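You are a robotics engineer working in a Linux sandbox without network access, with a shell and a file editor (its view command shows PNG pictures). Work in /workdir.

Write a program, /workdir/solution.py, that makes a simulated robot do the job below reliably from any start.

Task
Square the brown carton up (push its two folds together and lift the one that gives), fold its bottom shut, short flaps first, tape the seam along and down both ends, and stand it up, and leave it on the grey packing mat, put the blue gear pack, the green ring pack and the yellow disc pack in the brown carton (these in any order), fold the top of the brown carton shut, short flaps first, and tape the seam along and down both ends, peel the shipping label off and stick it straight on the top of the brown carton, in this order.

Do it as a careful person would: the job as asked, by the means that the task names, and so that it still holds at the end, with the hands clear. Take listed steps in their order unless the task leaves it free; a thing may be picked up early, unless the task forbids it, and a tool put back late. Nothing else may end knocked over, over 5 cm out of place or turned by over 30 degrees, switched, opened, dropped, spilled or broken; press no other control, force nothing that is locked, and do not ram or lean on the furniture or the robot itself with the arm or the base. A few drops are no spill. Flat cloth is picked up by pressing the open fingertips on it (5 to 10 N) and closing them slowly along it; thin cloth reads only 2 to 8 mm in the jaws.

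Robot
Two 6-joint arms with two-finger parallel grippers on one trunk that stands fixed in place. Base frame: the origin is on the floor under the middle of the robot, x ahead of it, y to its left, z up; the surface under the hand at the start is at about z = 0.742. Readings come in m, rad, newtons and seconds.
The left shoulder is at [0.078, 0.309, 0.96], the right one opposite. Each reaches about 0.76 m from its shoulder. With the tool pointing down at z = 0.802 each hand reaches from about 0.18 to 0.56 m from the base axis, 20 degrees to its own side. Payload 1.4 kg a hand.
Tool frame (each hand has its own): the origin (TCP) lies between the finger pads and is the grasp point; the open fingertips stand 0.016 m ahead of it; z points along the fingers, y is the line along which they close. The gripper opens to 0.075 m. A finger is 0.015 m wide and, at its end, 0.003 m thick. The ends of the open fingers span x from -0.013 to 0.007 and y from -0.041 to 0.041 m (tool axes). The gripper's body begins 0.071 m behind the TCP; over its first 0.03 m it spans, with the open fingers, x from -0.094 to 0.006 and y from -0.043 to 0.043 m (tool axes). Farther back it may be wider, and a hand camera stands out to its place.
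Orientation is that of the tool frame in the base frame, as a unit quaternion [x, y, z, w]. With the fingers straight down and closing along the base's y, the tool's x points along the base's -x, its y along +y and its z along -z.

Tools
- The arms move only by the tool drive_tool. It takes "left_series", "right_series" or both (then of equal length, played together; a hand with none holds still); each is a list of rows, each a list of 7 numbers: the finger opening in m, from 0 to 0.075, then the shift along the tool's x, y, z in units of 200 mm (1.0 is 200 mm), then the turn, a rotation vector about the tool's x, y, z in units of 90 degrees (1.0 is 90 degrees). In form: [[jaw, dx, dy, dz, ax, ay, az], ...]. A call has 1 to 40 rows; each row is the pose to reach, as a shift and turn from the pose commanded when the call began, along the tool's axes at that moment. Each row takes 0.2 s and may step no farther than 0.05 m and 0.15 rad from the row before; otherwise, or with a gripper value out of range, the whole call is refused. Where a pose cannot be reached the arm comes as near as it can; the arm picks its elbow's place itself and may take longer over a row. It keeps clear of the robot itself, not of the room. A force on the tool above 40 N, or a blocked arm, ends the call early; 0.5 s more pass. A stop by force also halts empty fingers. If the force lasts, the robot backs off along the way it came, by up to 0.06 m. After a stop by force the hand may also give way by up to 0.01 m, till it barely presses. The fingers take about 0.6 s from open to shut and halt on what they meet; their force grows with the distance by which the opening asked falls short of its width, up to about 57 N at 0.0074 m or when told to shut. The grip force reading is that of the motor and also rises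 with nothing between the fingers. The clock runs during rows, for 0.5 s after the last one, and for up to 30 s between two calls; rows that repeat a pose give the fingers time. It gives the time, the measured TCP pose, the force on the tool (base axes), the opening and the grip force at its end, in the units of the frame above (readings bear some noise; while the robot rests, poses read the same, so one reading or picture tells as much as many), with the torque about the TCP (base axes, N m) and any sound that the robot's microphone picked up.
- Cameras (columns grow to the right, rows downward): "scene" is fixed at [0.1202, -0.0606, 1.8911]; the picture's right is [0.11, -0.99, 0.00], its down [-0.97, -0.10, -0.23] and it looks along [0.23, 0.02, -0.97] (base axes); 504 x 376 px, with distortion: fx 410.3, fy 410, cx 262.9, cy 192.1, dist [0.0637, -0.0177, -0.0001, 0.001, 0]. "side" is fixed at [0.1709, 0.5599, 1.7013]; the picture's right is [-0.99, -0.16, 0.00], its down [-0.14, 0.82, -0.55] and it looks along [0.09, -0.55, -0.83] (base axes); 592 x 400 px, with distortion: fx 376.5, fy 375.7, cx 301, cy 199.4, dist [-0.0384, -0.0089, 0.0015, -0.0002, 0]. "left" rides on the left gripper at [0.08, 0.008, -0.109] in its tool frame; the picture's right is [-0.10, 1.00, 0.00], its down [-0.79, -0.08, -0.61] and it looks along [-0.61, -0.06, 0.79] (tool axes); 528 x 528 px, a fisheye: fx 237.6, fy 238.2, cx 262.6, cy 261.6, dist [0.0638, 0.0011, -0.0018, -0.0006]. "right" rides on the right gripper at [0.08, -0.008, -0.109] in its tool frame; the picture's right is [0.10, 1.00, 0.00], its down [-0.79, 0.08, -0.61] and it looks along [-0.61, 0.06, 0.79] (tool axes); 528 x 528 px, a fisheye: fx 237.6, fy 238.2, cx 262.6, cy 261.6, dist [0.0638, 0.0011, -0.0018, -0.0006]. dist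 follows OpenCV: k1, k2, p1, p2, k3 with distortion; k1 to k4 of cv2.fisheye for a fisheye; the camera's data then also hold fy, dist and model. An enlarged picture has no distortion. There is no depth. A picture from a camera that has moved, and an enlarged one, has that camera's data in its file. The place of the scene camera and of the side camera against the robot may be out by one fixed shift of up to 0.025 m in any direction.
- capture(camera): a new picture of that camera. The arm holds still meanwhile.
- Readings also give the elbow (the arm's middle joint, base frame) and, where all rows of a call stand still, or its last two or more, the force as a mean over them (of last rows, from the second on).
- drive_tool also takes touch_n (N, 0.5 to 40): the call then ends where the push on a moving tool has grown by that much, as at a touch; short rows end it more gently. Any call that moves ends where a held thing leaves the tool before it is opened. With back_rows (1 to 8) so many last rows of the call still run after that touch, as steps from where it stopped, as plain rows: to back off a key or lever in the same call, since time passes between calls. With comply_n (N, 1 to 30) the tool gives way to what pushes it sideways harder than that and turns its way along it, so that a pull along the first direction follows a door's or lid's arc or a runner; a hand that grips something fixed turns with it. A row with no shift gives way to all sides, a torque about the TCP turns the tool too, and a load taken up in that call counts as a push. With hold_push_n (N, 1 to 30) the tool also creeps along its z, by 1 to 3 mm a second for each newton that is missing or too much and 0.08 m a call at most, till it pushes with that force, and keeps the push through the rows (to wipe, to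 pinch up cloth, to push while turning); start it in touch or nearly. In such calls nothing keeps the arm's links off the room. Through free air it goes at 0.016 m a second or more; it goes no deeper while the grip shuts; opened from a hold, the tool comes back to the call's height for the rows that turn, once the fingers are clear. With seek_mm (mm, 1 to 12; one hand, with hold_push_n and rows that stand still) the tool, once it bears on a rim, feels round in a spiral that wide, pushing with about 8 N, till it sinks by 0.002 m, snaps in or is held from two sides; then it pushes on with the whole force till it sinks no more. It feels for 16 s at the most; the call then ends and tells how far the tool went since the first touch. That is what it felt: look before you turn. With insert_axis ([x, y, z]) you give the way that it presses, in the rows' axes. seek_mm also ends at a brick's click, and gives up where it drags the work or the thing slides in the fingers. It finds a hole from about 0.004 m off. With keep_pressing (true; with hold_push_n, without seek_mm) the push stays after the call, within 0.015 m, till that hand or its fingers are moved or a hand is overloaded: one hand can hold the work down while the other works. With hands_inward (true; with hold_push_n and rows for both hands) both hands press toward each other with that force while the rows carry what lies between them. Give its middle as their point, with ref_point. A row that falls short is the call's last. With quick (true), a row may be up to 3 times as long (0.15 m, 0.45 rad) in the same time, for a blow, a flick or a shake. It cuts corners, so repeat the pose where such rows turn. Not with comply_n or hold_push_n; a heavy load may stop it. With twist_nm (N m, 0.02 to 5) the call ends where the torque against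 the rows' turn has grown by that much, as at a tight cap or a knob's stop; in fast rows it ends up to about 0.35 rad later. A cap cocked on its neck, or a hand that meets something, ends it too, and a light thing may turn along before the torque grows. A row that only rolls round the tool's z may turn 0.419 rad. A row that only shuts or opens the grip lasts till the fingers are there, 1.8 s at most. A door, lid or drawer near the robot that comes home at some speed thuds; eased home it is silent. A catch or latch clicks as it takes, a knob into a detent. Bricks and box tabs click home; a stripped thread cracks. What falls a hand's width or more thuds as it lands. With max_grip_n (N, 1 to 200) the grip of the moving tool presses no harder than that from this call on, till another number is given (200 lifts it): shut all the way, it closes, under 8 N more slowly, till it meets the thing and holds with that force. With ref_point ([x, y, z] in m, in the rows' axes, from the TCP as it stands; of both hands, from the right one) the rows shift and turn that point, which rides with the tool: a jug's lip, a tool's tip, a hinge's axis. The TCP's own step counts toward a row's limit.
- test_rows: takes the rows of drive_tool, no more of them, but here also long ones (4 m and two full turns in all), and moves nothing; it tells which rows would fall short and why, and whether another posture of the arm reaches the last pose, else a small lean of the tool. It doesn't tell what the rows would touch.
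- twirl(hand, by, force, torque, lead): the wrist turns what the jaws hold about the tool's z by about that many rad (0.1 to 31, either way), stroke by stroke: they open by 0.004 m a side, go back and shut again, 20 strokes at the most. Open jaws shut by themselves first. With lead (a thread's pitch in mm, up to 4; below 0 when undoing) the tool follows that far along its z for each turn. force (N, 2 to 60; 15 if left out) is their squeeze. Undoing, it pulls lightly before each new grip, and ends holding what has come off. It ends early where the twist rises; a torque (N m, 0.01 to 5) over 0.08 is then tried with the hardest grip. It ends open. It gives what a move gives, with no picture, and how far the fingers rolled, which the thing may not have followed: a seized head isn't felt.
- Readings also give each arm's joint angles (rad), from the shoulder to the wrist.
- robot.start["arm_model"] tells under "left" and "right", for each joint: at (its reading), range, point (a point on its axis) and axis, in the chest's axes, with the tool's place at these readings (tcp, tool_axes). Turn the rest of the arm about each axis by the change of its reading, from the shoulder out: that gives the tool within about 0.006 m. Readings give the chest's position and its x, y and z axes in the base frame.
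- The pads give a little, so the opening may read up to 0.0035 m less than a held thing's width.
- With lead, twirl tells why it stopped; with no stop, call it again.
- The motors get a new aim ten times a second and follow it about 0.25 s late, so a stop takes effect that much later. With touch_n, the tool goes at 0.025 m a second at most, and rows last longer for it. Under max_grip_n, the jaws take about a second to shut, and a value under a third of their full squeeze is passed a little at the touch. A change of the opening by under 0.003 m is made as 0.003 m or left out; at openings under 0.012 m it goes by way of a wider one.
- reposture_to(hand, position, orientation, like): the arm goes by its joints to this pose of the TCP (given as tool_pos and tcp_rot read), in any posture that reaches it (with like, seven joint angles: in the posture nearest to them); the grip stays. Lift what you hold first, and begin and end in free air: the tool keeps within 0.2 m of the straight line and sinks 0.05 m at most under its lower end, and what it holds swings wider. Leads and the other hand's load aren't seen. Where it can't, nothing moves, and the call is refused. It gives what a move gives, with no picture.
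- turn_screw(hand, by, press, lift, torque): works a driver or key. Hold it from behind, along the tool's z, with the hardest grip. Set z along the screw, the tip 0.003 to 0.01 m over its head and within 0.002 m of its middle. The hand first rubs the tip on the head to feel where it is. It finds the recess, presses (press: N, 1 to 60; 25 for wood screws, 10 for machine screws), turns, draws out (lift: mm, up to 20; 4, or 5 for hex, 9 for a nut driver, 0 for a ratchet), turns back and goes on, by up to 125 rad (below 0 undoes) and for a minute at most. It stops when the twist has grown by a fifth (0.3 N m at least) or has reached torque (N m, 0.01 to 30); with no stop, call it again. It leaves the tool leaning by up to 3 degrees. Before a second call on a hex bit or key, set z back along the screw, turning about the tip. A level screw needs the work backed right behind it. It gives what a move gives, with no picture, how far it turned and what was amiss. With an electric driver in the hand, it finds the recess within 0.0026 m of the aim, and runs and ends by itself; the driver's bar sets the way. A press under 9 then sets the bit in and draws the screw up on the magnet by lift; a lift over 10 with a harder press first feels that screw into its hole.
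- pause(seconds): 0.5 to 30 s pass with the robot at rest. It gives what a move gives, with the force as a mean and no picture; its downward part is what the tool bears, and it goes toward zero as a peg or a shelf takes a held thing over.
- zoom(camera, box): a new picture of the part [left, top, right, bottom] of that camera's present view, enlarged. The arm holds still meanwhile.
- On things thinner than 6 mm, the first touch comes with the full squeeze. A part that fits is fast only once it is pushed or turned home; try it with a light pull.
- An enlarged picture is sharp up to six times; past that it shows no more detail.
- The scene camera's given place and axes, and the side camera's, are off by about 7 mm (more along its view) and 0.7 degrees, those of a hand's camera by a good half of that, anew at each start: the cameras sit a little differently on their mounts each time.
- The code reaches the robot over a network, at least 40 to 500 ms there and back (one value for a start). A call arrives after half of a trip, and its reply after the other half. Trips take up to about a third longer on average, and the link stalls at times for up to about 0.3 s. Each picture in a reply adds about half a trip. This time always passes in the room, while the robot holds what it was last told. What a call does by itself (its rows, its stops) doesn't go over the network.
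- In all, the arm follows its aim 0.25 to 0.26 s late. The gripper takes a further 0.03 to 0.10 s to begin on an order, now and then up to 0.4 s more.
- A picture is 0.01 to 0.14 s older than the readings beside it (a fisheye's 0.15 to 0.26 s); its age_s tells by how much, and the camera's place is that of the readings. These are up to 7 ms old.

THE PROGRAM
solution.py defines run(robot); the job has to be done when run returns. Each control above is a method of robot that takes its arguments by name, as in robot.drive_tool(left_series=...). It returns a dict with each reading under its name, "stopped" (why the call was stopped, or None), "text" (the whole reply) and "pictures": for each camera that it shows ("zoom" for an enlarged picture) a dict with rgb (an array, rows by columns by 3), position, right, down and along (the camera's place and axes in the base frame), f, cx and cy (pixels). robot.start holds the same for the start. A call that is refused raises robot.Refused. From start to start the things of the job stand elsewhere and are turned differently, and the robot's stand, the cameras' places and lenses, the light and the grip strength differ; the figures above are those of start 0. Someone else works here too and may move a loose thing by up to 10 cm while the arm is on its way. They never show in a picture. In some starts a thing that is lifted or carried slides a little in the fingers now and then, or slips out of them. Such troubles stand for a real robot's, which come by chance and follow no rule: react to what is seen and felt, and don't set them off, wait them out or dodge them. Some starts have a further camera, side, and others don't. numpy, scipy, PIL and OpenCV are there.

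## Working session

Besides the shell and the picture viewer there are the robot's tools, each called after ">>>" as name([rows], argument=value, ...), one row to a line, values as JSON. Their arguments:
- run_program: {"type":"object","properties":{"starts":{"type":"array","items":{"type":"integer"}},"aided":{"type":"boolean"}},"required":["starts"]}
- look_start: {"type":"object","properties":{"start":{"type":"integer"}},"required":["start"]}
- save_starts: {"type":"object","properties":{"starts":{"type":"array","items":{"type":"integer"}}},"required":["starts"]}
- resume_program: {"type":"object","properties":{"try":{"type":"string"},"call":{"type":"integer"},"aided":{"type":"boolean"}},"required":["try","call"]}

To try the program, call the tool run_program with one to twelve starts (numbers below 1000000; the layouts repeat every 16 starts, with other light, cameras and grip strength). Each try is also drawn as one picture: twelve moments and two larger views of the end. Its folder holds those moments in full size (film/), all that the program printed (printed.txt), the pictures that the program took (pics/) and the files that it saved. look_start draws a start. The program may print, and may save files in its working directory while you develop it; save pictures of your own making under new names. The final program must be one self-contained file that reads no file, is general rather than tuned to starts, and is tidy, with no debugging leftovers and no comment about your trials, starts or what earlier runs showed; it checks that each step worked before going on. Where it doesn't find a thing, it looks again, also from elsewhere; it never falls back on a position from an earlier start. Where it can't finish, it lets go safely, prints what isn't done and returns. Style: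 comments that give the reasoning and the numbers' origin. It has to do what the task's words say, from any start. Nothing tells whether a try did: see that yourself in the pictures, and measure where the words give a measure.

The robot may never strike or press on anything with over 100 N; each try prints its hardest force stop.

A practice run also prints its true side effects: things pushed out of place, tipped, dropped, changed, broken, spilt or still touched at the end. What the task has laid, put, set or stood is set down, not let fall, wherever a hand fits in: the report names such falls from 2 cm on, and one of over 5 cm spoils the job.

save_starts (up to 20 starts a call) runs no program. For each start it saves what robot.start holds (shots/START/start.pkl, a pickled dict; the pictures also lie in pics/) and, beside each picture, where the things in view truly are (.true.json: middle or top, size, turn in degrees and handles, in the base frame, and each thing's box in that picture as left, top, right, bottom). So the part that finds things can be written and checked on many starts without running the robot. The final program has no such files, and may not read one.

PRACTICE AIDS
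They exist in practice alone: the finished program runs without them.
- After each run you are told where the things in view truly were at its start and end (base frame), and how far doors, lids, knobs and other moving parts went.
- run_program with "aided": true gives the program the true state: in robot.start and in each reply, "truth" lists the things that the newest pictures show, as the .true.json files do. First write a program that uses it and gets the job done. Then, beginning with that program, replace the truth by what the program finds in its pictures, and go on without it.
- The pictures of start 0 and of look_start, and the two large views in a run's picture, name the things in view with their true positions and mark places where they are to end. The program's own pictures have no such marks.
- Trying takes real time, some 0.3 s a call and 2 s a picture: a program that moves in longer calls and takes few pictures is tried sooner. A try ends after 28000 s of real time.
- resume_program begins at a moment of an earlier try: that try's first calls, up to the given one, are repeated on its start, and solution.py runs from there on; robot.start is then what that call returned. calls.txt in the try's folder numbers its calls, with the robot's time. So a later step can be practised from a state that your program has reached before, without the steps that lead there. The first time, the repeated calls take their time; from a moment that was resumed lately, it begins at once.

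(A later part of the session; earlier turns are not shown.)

```bash
cd /workdir; cat prog/p4_things.py
```

```text
# ---------------------------------------------------------------------------------------------------------
# The things of the job, as sets of boxes that are fitted to the pictures
# ---------------------------------------------------------------------------------------------------------
def cast(eye, points, frames, halves):
    """Where the rays from the eye through the points enter each box: 1 is at the point, inf is a miss."""
    turned = np.swapaxes(axes(frames), -1, -2).astype(np.float32)
    start = turned @ (eye - place(frames))[..., None].astype(np.float32)
    pace = 1 / (turned @ (points - eye).T.astype(np.float32) + 1e-9)
    middle, reach = -start * pace, halves[:, :, None].astype(np.float32) * np.abs(pace)
    enter, leave = (middle - reach).max(-2), (middle + reach).min(-2)
    return np.where((enter < leave) & (enter > 0), enter, np.float32(np.inf))


def box_edges(halves, spacing):
    """Points along the edges of boxes: the box's number, the place, the direction, and both faces' normals."""
    rows = []
    for part, half in enumerate(halves):
        for k, i, j in itertools.product(range(3), (-1, 1), (-1, 1)):
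            along, one, two = np.roll(np.eye(3), -k, 0) * vec(1, i, j)[:, None]
            count = int(2 * half[k] / spacing)
            rows += [np.r_[part, (one + two + along * u) * half, along, one, two]
                     for u in (np.arange(count) + 0.5) / max(count, 1) * 2 - 1]
    rows = np.array(rows)
    return (rows[:, 0].astype(int), *np.split(rows[:, 1:], 4, 1))


class Thing:
    """A rigid thing. `parts` are its boxes: colour, pose in the thing's frame, half sizes. `unseen` are more
    boxes, which count only for keeping clear; `spheres` stand for it while it is carried."""

    def __init__(self, name, parts, rest_z, spacing=0.006, unseen=(), mass=0, spheres=None):
        self.name, self.rest_z, self.unseen, self.mass, self.spheres = name, rest_z, unseen, mass, spheres
        self.colours, self.local, self.halves = (np.array(column) for column in zip(*parts))
        self.edges = box_edges(self.halves, spacing)
        self.pose, self.form = None, np.zeros(0)        # `form` holds the angles of what can move in it
        self.share = 0                                  # of its outline that fitted at the last look

    def layout(self, form):
        return self.local

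    def frames(self, x):
        """The poses of its boxes, for a twist from where it is thought to be, followed by a form."""
        return nudged(self.pose, x[..., :6])[..., None, :, :] @ self.layout(x[..., 6:])

    def boxes(self):
        return list(zip(self.pose @ self.layout(self.form), self.halves)) + [
            (self.pose @ frame, half) for frame, half in self.unseen]

    def corners(self):
        signs = np.array(list(itertools.product((-1, 1), repeat=3)))
        return np.vstack([carry(frame, signs * half) for frame, half in self.boxes()])

    def outline(self, view, frames):
        """The visible edges beyond which the camera sees the room, another colour or something well behind."""
        part, local, along, one, two = self.edges
        eye, R = place(view.frame), axes(frames)[part]
        points, first, second = (np.einsum("nij,nj->ni", R, v) for v in (local, one, two))
        points += place(frames)[part]
        rim = ((eye - points) * first).sum(1) * ((eye - points) * second).sum(1) < 0
        part, local, along, one, two, points, first, second = (
            column[rim] for column in (*self.edges, points, first, second))
        inside, outside = (cast(eye, points + way * (first + second), frames, self.halves) for way in (-5e-4, 5e-4))
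        distance = norm(points - eye)
        alone = np.isinf(outside.min(0)) | (self.colours[outside.argmin(0)] != self.colours[part])
        keep = ((1 - inside.min(0)) * distance < 0.004) & (alone | ((outside.min(0) - 1) * distance > 0.015))
        colours, alone = self.colours[part[keep]], alone[keep]

        def accept(log_inside, log_outside):
            good = np.zeros(log_inside.shape[:-1], bool)
            for colour in set(colours):
                mine = colours == colour
                good[mine] = view.coloured(log_inside[mine], colour, pale=True) & ~(
                    alone[mine, None] & view.coloured(log_outside[mine], colour))
            return good

        return part[keep], local[keep], along[keep], (one + two)[keep], accept

    def likeness(self, views, spread, rng):
        """A score for guesses: the rays through the thing that show its colour, less those that don't."""
        corners = self.corners()
        points = rng.uniform(corners.min(0) - spread - 0.015, corners.max(0) + spread + 0.015, (300, 3))
        shown = [np.array([view.shows(points, colour) for colour in self.colours]) for view in views]
        rays = np.arange(len(points))
        most = max(sum((s[0] > 0).sum() for s in shown), 20)

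        def score(guesses):
            total = 0
            for view, colours in zip(views, shown):
                depth = cast(place(view.frame), points, self.frames(guesses), self.halves)
                total = total + (colours[depth.argmin(-2), rays] * np.isfinite(depth.min(-2))).sum(-1)
            return total / most

        return lambda guesses: np.concatenate([score(g) for g in np.array_split(guesses, len(guesses) // 100 + 1)])

    def fit(self, views, sd, counts=(), reaches=(6, 4, 3, 2), pivot=None):
        """Corrects pose and form, which may be off by about `sd` (a twist about its origin or a `pivot`, then the
        form's angles). With `counts` a rough search by its colour comes first."""
        x = mean = np.r_[np.zeros(6), self.form]
        modes = np.diag(sd)
        modes[3:6, :3] = 0 if pivot is None else np.cross(modes[3:6, 3:6], place(self.pose) - pivot)
        cov, rng = modes.T @ modes, np.random.default_rng(0)
        if counts:
            x = search(self.likeness(views, 1.5 * sd[:3], rng), mean, cov, counts, rng)
        x, _, self.share = refine(views, self.frames, self.outline, x, mean, cov, reaches)
        self.pose, self.form = nudged(self.pose, x[:6]), x[6:]
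        return self.share

    def merit(self, views):
        """How well the last fit explains the pictures; a true one gives 0.7 or more as a rule."""
        return self.share

    def spot(self, views, mat):
        """Where on the table most pictures show its colour, at about the height of its middle."""
        points = carry(mat, np.moveaxis(np.mgrid[-0.2:0.3:0.008, -0.56:0.6:0.008, 0:1], 0, -1)[:, :, 0])
        points[..., 2] = self.rest_z
        votes = np.array([view.shows(points, self.colours[0]) for view in views])
        agreed = np.where(votes > 0, votes, 2 * votes).sum(0) / (np.abs(votes).sum(0) + 1)
        size = np.sort(self.halves[0])[1] / 0.008
        agreed = ndimage.gaussian_filter(np.maximum(agreed, 0), 0.7 * max(size, 2))
        return points[np.unravel_index(agreed.argmax(), agreed.shape)], agreed.max()


def on_table(shift, yaw):
    """The doubt of a pose on the table; its height and tilt are known but for errors of the cameras."""
    return np.r_[shift, shift, 0.0015, np.radians([0.5, 0.5, yaw])]


def nearest_views(views, point, count):
    return sorted((view for view in views if view.sees(point)), key=lambda v: norm(place(v.frame) - point))[:count]


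# Sizes of the packs, the gun and the feeder were measured in pictures.
PACK_SIZES = {"blue": vec(0.092, 0.048, 0.028), "green": vec(0.094, 0.048, 0.03), "yellow": vec(0.05, 0.05, 0.028)}
PACK_MASSES = {"blue": 0.35, "green": 0.3, "yellow": 0.2}       # weighed in the hand, like the gun
# The gun's frame: x from the handle to the head, y away from the roller's side, z along the roll's axis.
ROLL, ROLLER, HANDLE = vec(0.0368, 0.009, 0.001), vec(0.1415, -0.0505, 0), vec(-0.087, -0.018, 0)
# The feeder's frame: the label sticks out toward -y.
LABEL_HALF, LABEL_PLACE = vec(0.036, 0.023, 0.0003), vec(0, -0.06, 0.038)


def new_pack(colour):
    size = PACK_SIZES[colour]
    end = (size[0] - size[1]) / 2 * X
    return Thing(colour + " pack", [(colour, np.eye(4), size / 2)], TABLE_Z + size[2] / 2, 0.004,
                 mass=PACK_MASSES[colour], spheres=beads(-end, end, 3, 0.028))


def new_gun():
    roll = [("orange", pose(ROLL, turn(Z, angle)), vec(0.053, 0.0106, 0.024)) for angle in np.arange(8) * 22.5]
    spheres = np.vstack([np.c_[ROLL + turn(Z, np.arange(6) * 60) @ X * 0.028, np.full(6, 0.029)],
                         beads(HANDLE - X * 0.055, HANDLE + X * 0.055, 5, 0.017),
                         *(beads(ROLLER + Z * z, vec(0.1, -0.025, z), 3, 0.015) for z in (-0.016, 0.016))])
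    return Thing("gun", roll + [("red", pose(HANDLE), vec(0.064, 0.0095, 0.0155))], TABLE_Z + 0.029,
                 unseen=[(pose((0.12, -0.04, 0)), vec(0.033, 0.023, 0.029))], mass=0.38, spheres=spheres)


def new_feeder():
    parts = [("dark", np.eye(4), vec(0.06, 0.059, 0.0375)), ("white", pose(LABEL_PLACE), LABEL_HALF)]
    return Thing("feeder", parts, TABLE_Z + 0.0375, 0.004)


# The carton, measured in pictures: length and width between its creases, thickness, and the flaps' length.
# The long flaps' creases lie 4 mm farther out than those of the short ones.
LENGTH, WIDTH, THICK, FLAP = 0.22, 0.15, 0.0035, 0.075
LONG_CREASE, SHORT_CREASE = 0.0505, 0.0466
FORM = "shear", "front", "right", "back", "left"


class Carton(Thing):
    """Its frame has x along its length and z toward the end that is being worked on. That end points up when
    the carton stands, and toward the flat pose's -y when it lies. The form holds the angle between its walls
    (90 when square), then the fold of the four flaps of that end and of the far end (0 open, 90 shut), in the
    order front (-y), right (+x), back, left."""

    def __init__(self):
        lengths, creases = (LENGTH, WIDTH) * 2, (LONG_CREASE, SHORT_CREASE) * 2
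        walls = [vec(length, THICK, 2 * crease) / 2 for length, crease in zip(lengths, creases)]
        flaps = [vec(length - 0.007, THICK, FLAP) / 2 for length in lengths]
        super().__init__("carton", [("card", np.eye(4), half) for half in walls + flaps + flaps], MAT_Z, 0.008)
        self.form, self.standing = np.r_[2.0, np.zeros(8)], False

    def layout(self, form):
        shear, none = form[..., 0], 0 * form[..., 0]
        side = np.stack([cosd(shear), sind(shear), none], -1) * WIDTH / 2
        # A lying carton rests on its front wall, so its middle sinks as it shears.
        middle = np.stack([none, (sind(shear) - 1) * WIDTH / 2 * (not self.standing), none], -1)
        walls = np.stack([pose(middle + offset, turn(Z, angle)) for offset, angle in (
            (-side, none), (X * LENGTH / 2, shear), (side, none + 180), (-X * LENGTH / 2, shear + 180))], -3)
        walls = walls @ pose(-Y * THICK / 2)
        creases = np.outer((LONG_CREASE, SHORT_CREASE) * 2, Z)
        near = walls @ pose(creases, turn(X, -form[..., 1:5])) @ pose(Z * FLAP / 2)
        far = walls @ pose(-creases, turn(X, form[..., 5:9])) @ pose(-Z * FLAP / 2)
        return np.concatenate([walls, near, far], -3)

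    def posed(self, pose=None, **angles):
        """A copy that stands otherwise; `angles` may name shear, front, right, back and left."""
        other = copy.copy(self)
        other.pose = self.pose if pose is None else pose
        other.form = np.array([angles.get(name, now) for name, now in itertools.zip_longest(FORM, self.form)])
        return other

    def crease(self, flap):
        """The frame of a flap's crease, by name: x along it, y into the carton, z along the open flap."""
        side = FORM.index(flap) - 1
        return self.pose @ self.layout(self.form)[side] @ pose(Z * self.halves[side, 2])

    def angle(self, name):
        return self.form[FORM.index(name)]

    def scan(self, views, flap):
        """Tries every angle of a flap and keeps the one at which most edges show where they should."""
        def support(angle):
            frames = self.pose @ self.layout(self.posed(**{flap: angle}).form)
            return sum((found[0] == part).sum() - 0.5 * (sought == part).sum() for found, sought in (
                match(view, self.outline, frames, 2) for view in views))

        part, angles = 3 + FORM.index(flap), np.arange(-20, 125 if flap in ("left", "right") else 96, 2.5)
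        supports = ndimage.gaussian_filter1d([support(angle) for angle in angles], 0.5)
        supports += 2 * np.exp(-((angles - self.angle(flap)) / 5) ** 2)     # a hidden flap stays as it is thought to be
        note('   scan', flap, fmt(supports - np.median(supports), 1), level=4)  #dev
        self.form = self.posed(**{flap: angles[supports.argmax()]}).form

    def tape_shows(self, views):
        """Whether the tape's colour shows along the middle of the standing carton's top, if any picture tells."""
        line = carry(self.foot, np.c_[np.linspace(-0.09, 0.09, 10), np.zeros(10), np.full(10, self.corners()[:, 2].max() - MAT_Z)])
        return sum(view.shows(line, "orange").sum() for view in views) > 0

    def merit(self, views):
        """Wrong states share many edges with the true one, so its silhouette has to fit, too. Only the tape tells
        which end of a half-shut carton is up."""
        corners = self.corners()
        points = np.random.default_rng(0).uniform(corners.min(0) - (0.04, 0.04, 0), corners.max(0) + 0.04, (2000, 3))
        frames, both, either = self.pose @ self.layout(self.form), 0, 1
        for view in views:
            hit = np.isfinite(cast(place(view.frame), points, frames, self.halves).min(0))
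            shown = np.where(hit, np.maximum(*(view.shows(points, colour) for colour in ("card", "orange"))), view.shows(points, "card"))
            both, either = both + (hit & (shown > 0)).sum(), either + (hit & (shown < 0) | (shown > 0)).sum()
        upside_down = self.standing and self.form[1] < 20 and self.tape_shows(views)
        return self.share - 2 * max(0.9 - both / either, 0) - 0.3 * upside_down

    def half_turned(self):
        """The same carton, with front and back, and right and left, named the other way round."""
        other = self.posed(self.pose @ pose(0 * Z, turn(Z, 180)))
        other.form = self.form[[0, 3, 4, 1, 2, 7, 8, 5, 6]]
        return other

    def lay(self, x, y, yaw, standing):
        """Thinks of it as resting on the mat there."""
        self.standing = standing
        height = LONG_CREASE + (THICK / 2 if self.form[5] > 45 else FLAP) if standing else WIDTH / 2 + THICK
        self.pose = flat_pose(x, y, yaw, MAT_Z + height) @ pose(0 * Z, turn(X, 0 if standing else 90))

    @property
    def yaw(self):
        return heading(self.pose[:3, 0])

    @property
    def foot(self):
        """The flat pose on the mat under its middle."""
        return flat_pose(*place(self.pose)[:2], self.yaw, MAT_Z)


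def find_anywhere(thing, views, mat, good=0.55):
    """Finds a thing that rests on the table, wherever and however it is turned. Its colour tells about where
    it is; the likeliest turns are then fitted one by one, till the share `good` of its outline fits."""
    point, agreed = thing.spot(views, mat)
    near = nearest_views(views, point, 4)
    thing.share = 0
    if agreed < 0.1 or not near:
        return 0
    if isinstance(thing, Carton):
        thing.lay(*point[:2], 0, thing.standing)
    else:
        thing.pose = pose(point)
    rng, size, start = np.random.default_rng(0), np.ptp(thing.corners(), axis=0).max(), (thing.pose, thing.form)
    guesses = np.tile(np.r_[np.zeros(6), thing.form], (8, 120, 1))
    guesses[..., 5] = (np.arange(8)[:, None] + rng.random((8, 120))) * math.pi / 4
    guesses[..., :3] = rng.normal(0, 0.008 + 0.1 * size, (8, 120, 3)) * (1, 1, 0) - spin(
        Z, guesses[..., 5]) @ (place(thing.local[0]) * (1, 1, 0))
    scores = thing.likeness(near, size * vec(0.3, 0.3, 0), rng)(np.vstack(guesses)).reshape(8, -1)
    fits = []
    for sector in np.argsort(-scores.max(1)):
        thing.pose, thing.form = nudged(start[0], guesses[sector, scores[sector].argmax(), :6]), start[1]
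        thing.fit(near, np.r_[on_table(0.015, 12), np.full(len(thing.form), 0.5)], (300, 120, 120))
        fits.append((thing.share, thing.pose, thing.form))
        if thing.share > good:
            break
    thing.share, thing.pose, thing.form = max(fits, key=lambda fit: fit[0])
    return thing.share


def face_flat_right(carton, views):
    """A flat carton's outline is the same after a half turn, but the dark slots between its upper flaps lie off
    its middle, toward the left fold."""
    darkness = []
    for way in (1, -1):
        lines = np.array([[(way * (WIDTH - LENGTH) / 2 + x, side * y, 0.011) for x in np.arange(-6, 7) * 0.002]
                          for side in (-1, 1) for y in np.arange(0.06, 0.12, 0.01)])
        points = carry(carton.foot, lines)
        dips = [(np.median(log, -1) - log.min(-1))[view.sees(points).all(-1)]
                for view in views for log in [view.sample(view.log[..., 1], view.project(points))]]
        darkness.append(np.concatenate(dips + [[0]]).mean())
    note('   slots', fmt(darkness, 1, 2), level=2)  #dev
    if darkness[1] > darkness[0]:
        carton.lay(*place(carton.pose)[:2], carton.yaw + 180, False)
        carton.fit(views, np.r_[on_table(0.004, 2), np.full(9, 0.5)])


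def look_from(rig, arm, points, distance=(0.22, 0.42), elevation=(35, 80), avoid=()):
    """Takes the hand by a short way to where its camera shows the points and much of the mat's outline, and
    takes a picture. It keeps away from the places of the views `avoid`."""
    for farther in (0, 0.08, 0.2):
        tools, share = viewpoints(rig, arm, points, np.add(distance, farther), np.subtract(elevation, (50 * farther, 0)))
        if len(tools) > 3:
            break
    else:
        raise Mishap(f"the {arm.name} camera finds no place to look from")
    way = norm((arm.joints(tools)[0] - arm.joints(arm.aim)[0]) * (1, 1, 1, 0.6, 0.6, 0.4))
    merit = 4 * share + in_sight(arm, tools, carry(rig.mat, MAT_POINTS[::6])) - 0.5 * way
    for view in avoid:
        merit -= np.exp(-(norm(carry(tools, camera_place(arm.name)) - place(view.frame)) / 0.15) ** 2)
    rig.travel(arm, tools[merit.argmax()])
    arm.idle = True
    return take_view(rig, arm)


def see(rig, thing, arms, shift=0.008, yaw=4, form=(), scan=(), others=()):
    """Looks at a thing with the cameras of these arms and corrects its pose, which may be off by about so much
    (m, degrees), and its form. The flaps named in `scan` may have any angle, and `others` are further states in
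    which it may be. If none of them fits there, they are sought farther off, at last all over the table."""
    size, guesses, seen = np.ptp(thing.corners(), axis=0).max(), [thing, *others], []
    for attempt in range(3):
        for arm in arms:
            seen.append(look_from(rig, arm, guesses[0].corners(), (0.12 + 0.35 * size, 0.22 + 0.7 * size), avoid=seen))
        views, fits = seen[-len(arms):], []
        for effort in range(3):
            for trial in map(copy.copy, guesses):
                if effort == 2:
                    find_anywhere(trial, views, rig.mat)
                sd = np.r_[on_table(shift + 0.035 * (effort == 1), yaw + 10 * (effort == 1)), form]
                trial.fit(views, sd, (1000, 400, 400, 400) * (effort == 1), (10, 7, 5, 3, 2))
                flaps = FORM[1:] if scan and effort else scan
                for flap in flaps:
                    trial.scan(views, flap)
                if flaps:
                    trial.fit(views, np.r_[on_table(0.003, 2), np.full(9, 2)], reaches=(3, 2))
                fits.append((trial.merit(views), trial))
            merit, best = max(fits, key=lambda fit: fit[0])
            note('   fits', fmt([f for f, _ in fits], 1, 2), level=2 - (effort > 0))  #dev
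            if merit > 0.66 - 0.04 * effort - 0.06 * attempt:
                report(rig, best, views, (thing.pose, thing.form))  #dev
                vars(thing).update(vars(best))
                return views
        for arm in rig.arms:
            around = carry(rig.mat, MAT_POINTS[::4] - 0.25 * MIRROR[arm.name] * Y)
            seen.append(look_from(rig, arm, around, (0.3, 0.55), avoid=seen))
        guesses = sorted(map(copy.copy, guesses), key=lambda guess: -find_anywhere(guess, seen, rig.mat))
    raise Mishap(f"the {thing.name} is not to be seen")


def confirm(rig, arm, thing):
    """A last look from where the hand waits, since someone may have moved the thing meanwhile. Gives the small
    correction by which the hand's way has to be moved."""
    view, before = take_view(rig, arm), (thing.pose, thing.form)
    thing.fit([view], np.r_[on_table(0.004, 2), np.full(len(thing.form), 1)], reaches=(12, 8, 5, 3))
    report(rig, thing, [view], before)  #dev
    if thing.share < 0.25 or norm(place(thing.pose) - place(before[0])) > 0.012:
        thing.pose, thing.form = before
        raise Mishap(f"the {thing.name} is no longer where it was")
    return thing.pose @ inverse(before[0])


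# ---------------------------------------------------------------------------------------------------------
# Picking up and setting down
# ---------------------------------------------------------------------------------------------------------
def hovering(T, height=0.06):
    return shifted(T, height * Z)


def pick_up(rig, arm, thing, grip, opening, width, squeeze=200):
    """Takes a thing at the tool pose `grip`, where it is `width` thick, and lifts it a little."""
    arm.point = TIP
    rig.travel(arm, hovering(grip), opening)
    grip = confirm(rig, arm, thing) @ grip
    rig.settle(arm, hovering(grip, 0.035), 0.002)
    rig.settle(arm, grip, 0.002, step=0.012)
    rig.set_jaw(arm, 0, max_grip_n=squeeze)
    if abs(arm.gap - width) > 0.006:
        rig.set_jaw(arm, opening)
        rig.move({arm: hovering(grip)})
        raise Mishap(f"the {thing.name} wasn't caught")
    rig.things.remove(thing)
    arm.held, arm.load = thing, inverse(arm.pose) @ thing.pose
    rig.move({arm: hovering(grip, 0.04)}, step=0.012, rest=1)
    see_held(rig, arm)


def see_held(rig, arm):
    """Corrects how the load sits in the hand: it sinks round the fingers' pads and may slide between them."""
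    thing, view = arm.held, take_view(rig, arm)
    view.frame, thing.pose = view.mount, arm.load
    before = arm.load, thing.form  #dev
    thing.fit([view], np.r_[0.004, 0.002, 0.002, np.radians([0.5, 4, 1])], reaches=(24, 16, 10, 6, 4, 3), pivot=0 * Z)
    report(rig, thing, [view], before)  #dev
    if thing.share > 0.3:
        arm.load = thing.pose
    thing.pose = arm.pose @ arm.load


def set_down(rig, arm, goal, opening):
    """Lowers the load from just above its goal till it rests there, and draws the hand up."""
    thing, arm.point = arm.held, place(arm.load)
    T = goal @ inverse(arm.load)
    rig.settle(arm, hovering(T, 0.012), 0.002, step=0.012)
    rig.move({arm: shifted(arm.aim, -0.013 * Z)}, step=0.004)
    arm.held = None
    rig.things.append(thing)
    rig.move({arm: arm.aim}, least=2, rest=1)
    thing.pose = flat_pose(*place(arm.pose @ arm.load)[:2], heading((arm.pose @ arm.load)[:3, 0]), place(goal)[2])
    rig.set_jaw(arm, opening)
    rig.move({arm: hovering(arm.aim)}, step=0.015)
    arm.idle = True
```

```bash
cd /workdir; cat prog/p6_flaps.py prog/p7_tape.py
```

```text
# ---------------------------------------------------------------------------------------------------------
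# Folding the flaps. A crease springs back to about 0.54 of the largest angle to which it was folded.
# ---------------------------------------------------------------------------------------------------------
# The four edges of the shut fingers: the corner of the tip where each begins, and its direction from there.
FINGER_CORNERS = np.array([(x, y, TIP[2]) for x in (0.005, -0.008) for y in (-0.003, 0.003)])
FINGER_EDGES = np.array([(x, y, -1) for x in (0.03, -0.85) for y in (-0.47, 0.47)])


class Fold:
    """The plan to fold a flap. An edge of the shut fingers, which slants up toward the carton's middle, is laid
    across the flap's free edge and pressed down; later the fingertip comes to lie on the flap's face. Short flaps
    go right down into the carton, so that they come to rest level. Long ones end on the short ones."""

    def __init__(self, rig, arm, carton, flap):
        self.arm, self.carton, self.flap, self.short = arm, carton, flap, flap in ("left", "right")
        self.end, torque = (163, 0.27) if self.short else (89, 0.42)    # N m, measured; alike at all angles
        self.angles = angles = np.linspace(min(carton.angle(flap), 80), self.end, 13 if self.short else 7)
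        crease, overhang = carton.crease(flap), 0.018
        rims = turn(X, -angles) @ (0, -THICK / 2, FLAP)

        def make(along, aside, roll, slant):
            R = turn(Y, aside) @ turn(Z, roll) @ DOWN
            edges = (FINGER_EDGES @ np.swapaxes(R, 1, 2))[..., 1:]
            lowest, rise = heading(edges).argmin(1), slant - heading(edges).min(1)
            extent = norm(edges)[np.arange(len(R)), lowest]
            leads = np.minimum(slant[:, None], 90 - angles)     # of the line from the fingertip to the flap's edge
            tips = rims + along[:, None, None] * X - overhang * turn(X, leads)[..., 1]
            way = crease @ holding(tips, (turn(X, rise) @ R)[:, None], FINGER_CORNERS[lowest, None])
            # On a long flap the push is kept steep, or an empty carton would slide or tip away from it.
            steep = leads if self.short else np.minimum(leads, np.clip(angles, 15, 26))
            levers = (FLAP - overhang * (leads < slant[:, None])) * sind(np.maximum(angles + steep, 28))
            pushes = -(axes(crease) @ turn(X, steep))[..., 2] * (torque / levers)[..., None]
            good = (extent > 0.65) & (heading(edges).max(1) + rise < 269 - self.end) & ((lowest < 2) != self.short)
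            return (only(good, np.concatenate([shifted(way[:, :1], 0.025 * Z), way], 1)), pushes,
                    FINGER_CORNERS[lowest] + FINGER_EDGES[lowest] * (0.6 * overhang / extent)[:, None])

        ranges = [(-0.04, 0, 0.04), (-25, 0, 25), (60, 90, 120), (24, 30, 45)]
        if not self.short:
            s = 1 if (flap == "front") == (arm is rig.left) else -1     # the way along the crease that it points
            ranges = [(-0.07, 0, 0.07), np.sort(vec(-35, -60, -80) * s), vec(-60, 0, 60) + 90 - 90 * s, (28, 30, 33)]
        checks = {k + 1: {"touched": carton.posed(**{flap: angles[max(k, 0)]}).boxes()}
                  for k in (-1, *range(0, len(angles), 2 + self.short))}
        self.way, self.pushes, self.point = rig.plan(arm, f"fold the {flap} flap", make, ranges, checks,
                                                     gap=0, but=["carton"], beside=FAR_AWAY, tip=0.045)

    def spheres(self):
        """Where the arm goes, but for what dips into the carton."""
        spheres = np.vstack(self.arm.spheres(self.arm.joints(self.way[1::3])[0], 0))
        return spheres[spheres[:, 2] > place(self.carton.crease(self.flap))[2]]

    def run(self, rig):
        arm, reached = self.arm, self.angles[0]
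        arm.point = self.point
        rig.travel(arm, self.way[0], 0)
        rig.settle(arm, shifted(self.way[1], 0.004 * Z), 0.002, step=0.01)
        for k in rig.follow(arm, self.way[1:], self.pushes, 0.006, friction=9 if self.short else 0.5):
            reached = self.angles[k]
        watch(rig, *rig.arms)  #dev
        rest = 0.54 * reached
        back = list(self.way[1:][(self.angles > rest - 20) & (self.angles <= reached)][::-1])
        rig.move({arm: back + [shifted(back[-1], 0.025 * Z)]}, {arm: np.zeros((len(back) + 1, 3))}, step=0.012)
        self.carton.form = self.carton.posed(**{self.flap: rest}).form
        if reached < self.angles[-2]:
            raise Mishap(f"the {self.flap} flap is caught")


class Pinch:
    """The plan to pinch a long flap and to lead it through some states of the carton. A push on a flap would slide or
    tip the light carton; the pinch turns it while the hand bears straight down."""
    OPENING = 0.03

    def __init__(self, rig, arm, flap, states, beside=FAR_AWAY, enough=0.1):
        self.rig, self.arm = rig, arm
        frames = np.array([state.crease(flap) @ pose(0 * Z, turn(X, -state.angle(flap))) for state in states])

        def make(end, along, height, tilt, side, lead):
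            grips = pose(np.c_[np.sign(end) * along, 0 * along, height], attitude(180 * (end > 0), tilt, 180 * (side > 0)))
            held = frames @ grips[:, None]
            held[:, 0, :3, :3] = turn(frames[0, :3, 0], -lead) @ axes(held[:, 0])    # the jaws may begin ahead of the flap
            clear = held @ pose(-Z * 0.055)
            return [np.concatenate([clear[:, :1], held, clear[:, -1:]], 1)]

        checks = {0: {"touched": states[0].boxes()}, len(states) + 1: {"touched": states[-1].boxes()}}
        for k, state in enumerate(states):
            others = [box for part, box in enumerate(state.boxes()) if part != 3 + FORM.index(flap)]
            checks[k + 1] = {"touched": others, "gap": self.OPENING * (state in (states[0], states[-1]))}
        self.way, = rig.plan(arm, f"pinch the {flap} flap", make,
                             [(-1, 1), (0.03, 0.09, 0.1), (0.04, 0.055, 0.064), (0, 55, 110), (-1, 1), (0, 0, 20)],
                             dict(sorted(checks.items())), enough, gap=self.OPENING, but=["carton"], tip=0, beside=beside)

    def take(self):
        rig, arm = self.rig, self.arm
        arm.point = 0 * Z
        rig.travel(arm, self.way[0], self.OPENING)
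        pinch(rig, arm, self.way)

    def lead(self, weight, way=None, **options):
        way = self.way[2:-1] if way is None else way
        self.rig.move({self.arm: way}, {self.arm: np.tile(-weight * Z, (len(way), 1))}, least=3, **options)

    def let_go(self):
        rig, arm = self.rig, self.arm
        rig.move({arm: arm.aim}, {arm: 0 * Z}, least=2)
        rig.set_jaw(arm, self.OPENING)
        rig.move({arm: self.way[-1]}, step=0.015)


def fold_long_flap(rig, carton, flap):
    """At about 75 degrees the lower finger comes to lie on the end wall."""
    angles = carton.angle(flap), *np.linspace(max(carton.angle(flap), 0), 74, 5)[1:], 41
    states = [carton.posed(**{flap: angle}) for angle in angles]
    grip = first_of(lambda option: Pinch(rig, option[1], flap, states, enough=option[0]),
                    list(itertools.product((0.4, 0.05), rig.arms)))
    rig.park(rig.other(grip.arm))
    grip.take()
    # The soft wrist trails by some 5 degrees under the crease's torque.
    grip.lead(6, [*grip.way[2:-2], blend(*grip.way[-4:-2], 1.35)], step=0.008, rest=2)
    watch(rig, grip.arm)  #dev
    grip.lead(3, grip.way[-2:-1], step=0.012)
    grip.let_go()
    carton.form = states[-1].form


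def drag_carton(rig, carton, goal):
    """Draws the standing carton along by a long flap, turning it by 45 degrees at most."""
    by = np.clip(wrap(heading(goal[:3, 0]) - carton.yaw), -45, 45)

    def plan(option):
        share, flap, arm = option
        feet = blend(carton.foot, flat_pose(*place(goal)[:2], carton.yaw + by, MAT_Z), np.linspace(0, share, 3)[:, None])
        states = [carton.posed(foot @ inverse(carton.foot) @ carton.pose) for foot in feet]
        return Pinch(rig, arm, flap, states), states[-1]

    grip, end = first_of(plan, list(itertools.product((1, 0.5), ("front", "back"), rig.arms)))
    rig.park(rig.other(grip.arm))
    grip.take()
    grip.lead(0, step=0.008, rest=3)
    grip.let_go()
    carton.pose = end.pose


def back_left_wall(rig, carton, fold):
    """The left fingertip stands against the left wall, across from where the folding one will end."""
    arm, wall = rig.left, carton.crease("left")
    inward = wall[:3, 1]

    def make(along, depth, azimuth, tilt, roll):
        R = attitude(carton.yaw + azimuth, tilt, roll)
        points = leading(R, inward)
        touch = holding(carry(wall, np.c_[along, 0 * along - THICK / 2, -depth]), R, points)
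        return np.stack([shifted(touch, -0.025 * inward), touch], 1), points

    middle = carry(inverse(wall), carry(fold.way[-1], fold.point))[0]
    way, arm.point = rig.plan(arm, "back the carton", make,
                              [middle + vec(-0.008, 0, 0.008), (0.035, 0.045, 0.06), (-50, 0, 50), (45, 65, 90), (-180, 180)],
                              {0: {}, 1: {}}, gap=0, touched=carton.boxes(), but=["carton"], beside=fold.spheres())
    rig.travel(arm, way[0], 0)
    rig.settle(arm, way[1], step=0.008)
    return way[0]


def fold_short_flap(rig, carton, flap, light):
    """The left hand can't reach down into the carton, so the right one folds both short flaps. These take an outward
    push in the end, from which a light carton would tip. For the left flap a fingertip backs it; for the right one
    the left hand pinches the front flap, leans it out of the way and bears down on it."""
    fold = Fold(rig, rig.right, carton, flap)
    if not light:
        rig.park(rig.left)
        return fold.run(rig)
    rig.park(rig.right)
    if flap == "left":
        clear = back_left_wall(rig, carton, fold)
        fold.run(rig)
        return rig.move({rig.left: clear})
    grip = Pinch(rig, rig.left, "front", [carton, carton.posed(front=-5)], fold.spheres())
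    grip.take()
    grip.lead(5, rest=1)
    fold.run(rig)
    grip.let_go()


# ---------------------------------------------------------------------------------------------------------
# The tape gun. It is drawn from right to left, with the right hand pointing forward and its camera on the side
# of the roll. The wrist can't take the gun that way as it lies at first, so it is turned on the table before.
# ---------------------------------------------------------------------------------------------------------
HANDLE_WIDTH, HANDLE_OPENING, ROLLER_RADIUS = 0.022, 0.06, 0.012
WORKING_GRIP = holding(vec(-0.045, HANDLE[1], -0.018), attitude(0, 10, 180))        # in the gun's frame


def carrying_grip(tilt):
    return holding(vec(-0.06, HANDLE[1], -0.018), attitude(0, tilt))


def can_take_gun(rig, gun):
    grip = gun.pose @ WORKING_GRIP
    return rig.freedom(rig.right, np.array([grip, hovering(grip)]), HANDLE_OPENING, but=["gun"], beside=FAR_AWAY).min() > 0.4


def move_gun(rig, gun, home, to_home):
    """Carries the gun home, or to a place near its home at which the working grip can be taken."""
    arm = rig.right

    def make(x, y, yaw, tilt):
        goals = flat_pose(home[0, 3] + x, home[1, 3] + y, heading(home[:3, 0]) + yaw, gun.rest_z)
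        grips = carrying_grip(tilt)
        way = np.stack([gun.pose @ grips, goals @ grips, goals @ (grips if to_home else WORKING_GRIP)], 1)
        # The gun itself has to lie clear of the rest, with its roll on the table and off the mat.
        rolls = carry(inverse(rig.mat), carry(goals, ROLL))
        gap = np.min([box_gaps(carry_spheres(goals, gun.spheres), box).min(1) for box in rig.obstacles(["gun", "table"])], 0)
        good = to_home | (gap > 0.03) & (rolls[:, 0] > -0.15) & (rolls[:, 1] < -MAT_HALF[1] - 0.06)
        return only(good, np.concatenate([way, hovering(way)], 1)), goals

    ranges = [(-0.15, -0.02, 0.02), (-0.04, 0, 0.06), (15, 40, 80)]
    ranges = [(-0.012, 0, 0.012), (-0.012, 0, 0.012), (-8, 0, 8)] if to_home else ranges
    way, goal = rig.plan(arm, "move the gun", make, ranges + [(0, 20, 45)], dict.fromkeys(range(6), {}),
                         gap=HANDLE_OPENING, but=["gun"], beside=FAR_AWAY)
    pick_up(rig, arm, gun, way[0], HANDLE_OPENING, HANDLE_WIDTH)
    rig.move({arm: hovering(goal, 0.035) @ inverse(arm.load)}, step=0.015)
    set_down(rig, arm, goal, HANDLE_OPENING)


def put_gun_down(rig, goal):
    arm = rig.right
    rig.travel(arm, hovering(goal) @ inverse(arm.load))
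    see_held(rig, arm)
    set_down(rig, arm, goal, HANDLE_OPENING)


class Taping:
    """The plan to lay one strip: up the right wall, along the seam and down the left wall. Places are those of the
    roller's axis, along the carton and up from its top. The gun's pitch is 0 with its handle level and ahead of
    the roller; the normals are the angles of the taped surface, from 0 at the right wall to 180 at the left one."""
    TAIL = 0.058

    def __init__(self, rig, carton):
        self.rig, self.carton, self.arm = rig, carton, rig.right
        self.top = carton.pose @ pose(Z * (LONG_CREASE + THICK / 2))
        self.lead = np.zeros(3)     # by how much the aim leads the roller
        wall, on = LENGTH / 2 + THICK + ROLLER_RADIUS, ROLLER_RADIUS
        # Stretches of rows: along, up, the shares of the three pitches (first wall, top, last wall), normal, push.
        # The tape takes from 4 N on. The soft arm would shoot off a corner with that, so these are passed lightly.
        self.stretches = {
            "near": [(wall + 0.02, -self.TAIL, 1, 0, 0, 0, 0)],
            "wall": [(wall, up, 1, 0, 0, 0, 5.5) for up in (-self.TAIL, -0.04, -0.022, -0.009)],
            "corner": [(wall, -0.007, 1, 0, 0, 0, 0.5), (wall - 0.003, on, 0.9, 0.1, 0, 45, 0),
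                       (0.102, on + 0.002, 0.8, 0.2, 0, 90, 0)],
            "first": [(a, on, 1 - u, u, 0, 90, 7.5) for a, u in ((0.1, 0.2), (0.085, 0.4), (0.065, 0.65), (0.045, 0.85))],
            "seam": [(a, on, 0, 1, 0, 90, 7) for a in np.linspace(0.02, -0.08, 5)] + [(-0.1, on, 0, 1, 0, 90, 5.5)],
            "off": [(-0.106, on, 0, 1, 0, 90, 0.5), (-wall - 0.016, on, 0, 0.8, 0.2, 90, 0),
                    (-wall - 0.016, 0, 0, 0.3, 0.7, 135, 0), (-wall - 0.012, -0.011, 0, 0, 1, 180, 0)],
            "far": [(-wall, up, 0, 0, 1, 180, 5) for up in np.linspace(-0.011, -self.TAIL, 4)],
            "lift": [(-wall, -self.TAIL, 0, 0, 1, 180, 0), (-wall - 0.006, -self.TAIL - 0.006, 0, 0, 1, 180, 0)],
            # The roll keeps the blade from reaching the tape here. Drawn out by 0.095 m, the tape parts at the tail.
            "part": [(-wall - out, up - self.TAIL, 0, u, 1 - u, 180, 0) for out, up, u in (
                (0.04, 0, 0.2), (0.07, 0.015, 0.6), (0.09, 0.035, 1), (0.1, 0.06, 1), (0.1, 0.09, 1))]}
        rows = np.array([self.stretches[name][-1] for name in ("near", "corner", "first", "seam", "off", "far", "part")])

        def make(*pitches):
            return self.tools(rows, np.transpose(pitches)), np.transpose(pitches)

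        self.keys, self.pitches = rig.plan(self.arm, "draw the tape", make, [(88, 100, 108), (50, 62, 75), (-8, -3, 18)],
                                           dict.fromkeys(range(7), {}), but=["carton"], beside=FAR_AWAY,
                                           touched=carton.posed(front=90, back=90).boxes())

    def tools(self, rows, pitches):
        rows = np.array(rows, float)
        R = turn(Y, pitches @ rows[:, 2:5].T) @ turn(X, 90)
        return self.top @ holding(np.c_[rows[:, 0], 0 * rows[:, 0], rows[:, 1]], R, ROLLER) @ inverse(self.arm.load)

    def spheres(self, *keys):
        return self.arm.spheres(self.arm.joints(self.keys[list(keys)])[0])

    def roll(self, name, tolerance=0.012, until=None):
        """Draws the roller through a stretch, and to within the tolerance of its end. The arm is so soft that its
        push on the surface can be set outright, while along that the lag has to be worked off."""
        rig, arm, rows = self.rig, self.arm, self.stretches[name]
        rig.heard, arm.point = [], carry(arm.load, ROLLER)
        for T, row in zip(self.tools(rows, self.pitches), rows):
            normal = axes(self.top) @ turn(Y, -row[5]) @ X
            along = np.eye(3) - np.outer(normal, normal) * (row[6] > 0)
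            for _ in range(4 if row is rows[-1] else 1):
                rig.move({arm: shifted(T, along @ self.lead)}, {arm: -row[6] * normal}, step=0.008, least=2, rest=1)
                miss = along @ (carry(T, arm.point) - arm.where())
                self.lead = np.clip(along @ self.lead + 0.6 * miss, -0.03, 0.03)
                taped(rig, self, name, T)  #dev
                if norm(miss) < tolerance:
                    break
            if until and rig.hears(until):
                return
            if norm(miss) > 0.045:
                raise Mishap("the gun is caught")

    def plan_hold(self):
        """The open left fingers press a long flap each, near the left end."""
        arm, raised = self.rig.left, FLAP * cosd(min(self.carton.angle("front"), self.carton.angle("back")))

        def make(along, azimuth, tilt):
            R = attitude(azimuth, tilt)
            way = self.top @ holding(np.outer(along, X), R, leading(R, -Z) * (1, 0, 1))
            return np.stack([hovering(way, raised + 0.02), way], 1), leading(R, -Z) * (1, 0, 1)

        return self.rig.plan(arm, "hold the flaps", make, [(-0.09, -0.06, -0.04), (-20, 0, 35), (20, 35, 56)],
                             {0: {"gap": OPEN}, 1: {"gap": 0.022, "beside": np.vstack(self.spheres(0, 1, 2))}},
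                             but=["carton"], beside=self.spheres(0)[0], touched=self.carton.posed(front=90, back=90).boxes())

    def plan_far_hold(self):
        """The left hand reaches over the right one and presses on the top, so that the carton stands the roller."""
        def make(along, across, azimuth, tilt, roll):
            R = attitude(azimuth, tilt, roll)
            way = self.top @ holding(np.c_[along, across, 0 * along], R, leading(R, -Z))
            return np.stack([hovering(way, 0.03), way], 1), leading(R, -Z)

        # The robot keeps the links apart by their commands, and that of the pressing left arm lies 0.02 m lower.
        beside = self.spheres(4, 5)
        beside[:, HAND_SPHERES:ARM_SPHERES] += (0, 0, 0.02, 0)
        return self.rig.plan(self.rig.left, "hold the carton", make,
                             [(-0.08, 0, 0.05), (-0.06, 0.06), (-70, 70), (20, 45, 62), (-120, 120)], {0: {}, 1: {}},
                             gap=0, but=["carton"], beside=np.vstack(beside), touched=self.carton.boxes()[:4])

    def begin(self):
        rig, carton, (left, right) = self.rig, self.carton, self.rig.arms
        hold, left.point = self.plan_hold()
        rig.travel(right, self.keys[0])
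        rig.travel(left, hold[0], OPEN)
        rig.move({left: hovering(hold[1], 0.01)}, {left: left.bearable(-10 * Z)}, step=0.008)
        left.jaw = 0.022
        rig.move({left: hold[1]}, {left: left.bearable(-15 * Z)}, least=4, rest=2)
        carton.form = carton.posed(front=90, back=90).form
        watch(rig, left)  #dev
        see_held(rig, right)
        self.roll("near", 0.004)
        self.roll("wall")
        self.roll("corner", 0.004)
        self.roll("first")
        rig.move({left: [hold[1], hovering(hold[1], 0.015), hovering(hold[1], 0.02) @ pose(-0.03 * Z)]},
                 {left: np.zeros((3, 3))}, least=2)
        rig.park(left)

    def finish(self):
        rig, left = self.rig, self.rig.left
        self.roll("seam", 0.007)
        self.roll("off", 0.005)
        hold, left.point = self.plan_far_hold()
        rig.travel(left, hold[0], 0)
        rig.move({left: hold[1]}, step=0.01)
        rig.move({left: hold[1]}, {left: left.bearable(-11 * Z)}, least=3, rest=1)
        self.roll("far", 0.008)
        self.roll("lift")
        rig.move({left: hold[::-1]}, {left: np.zeros((2, 3))}, least=2)
        rig.park(left)
        self.roll("part", until="snap")
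```

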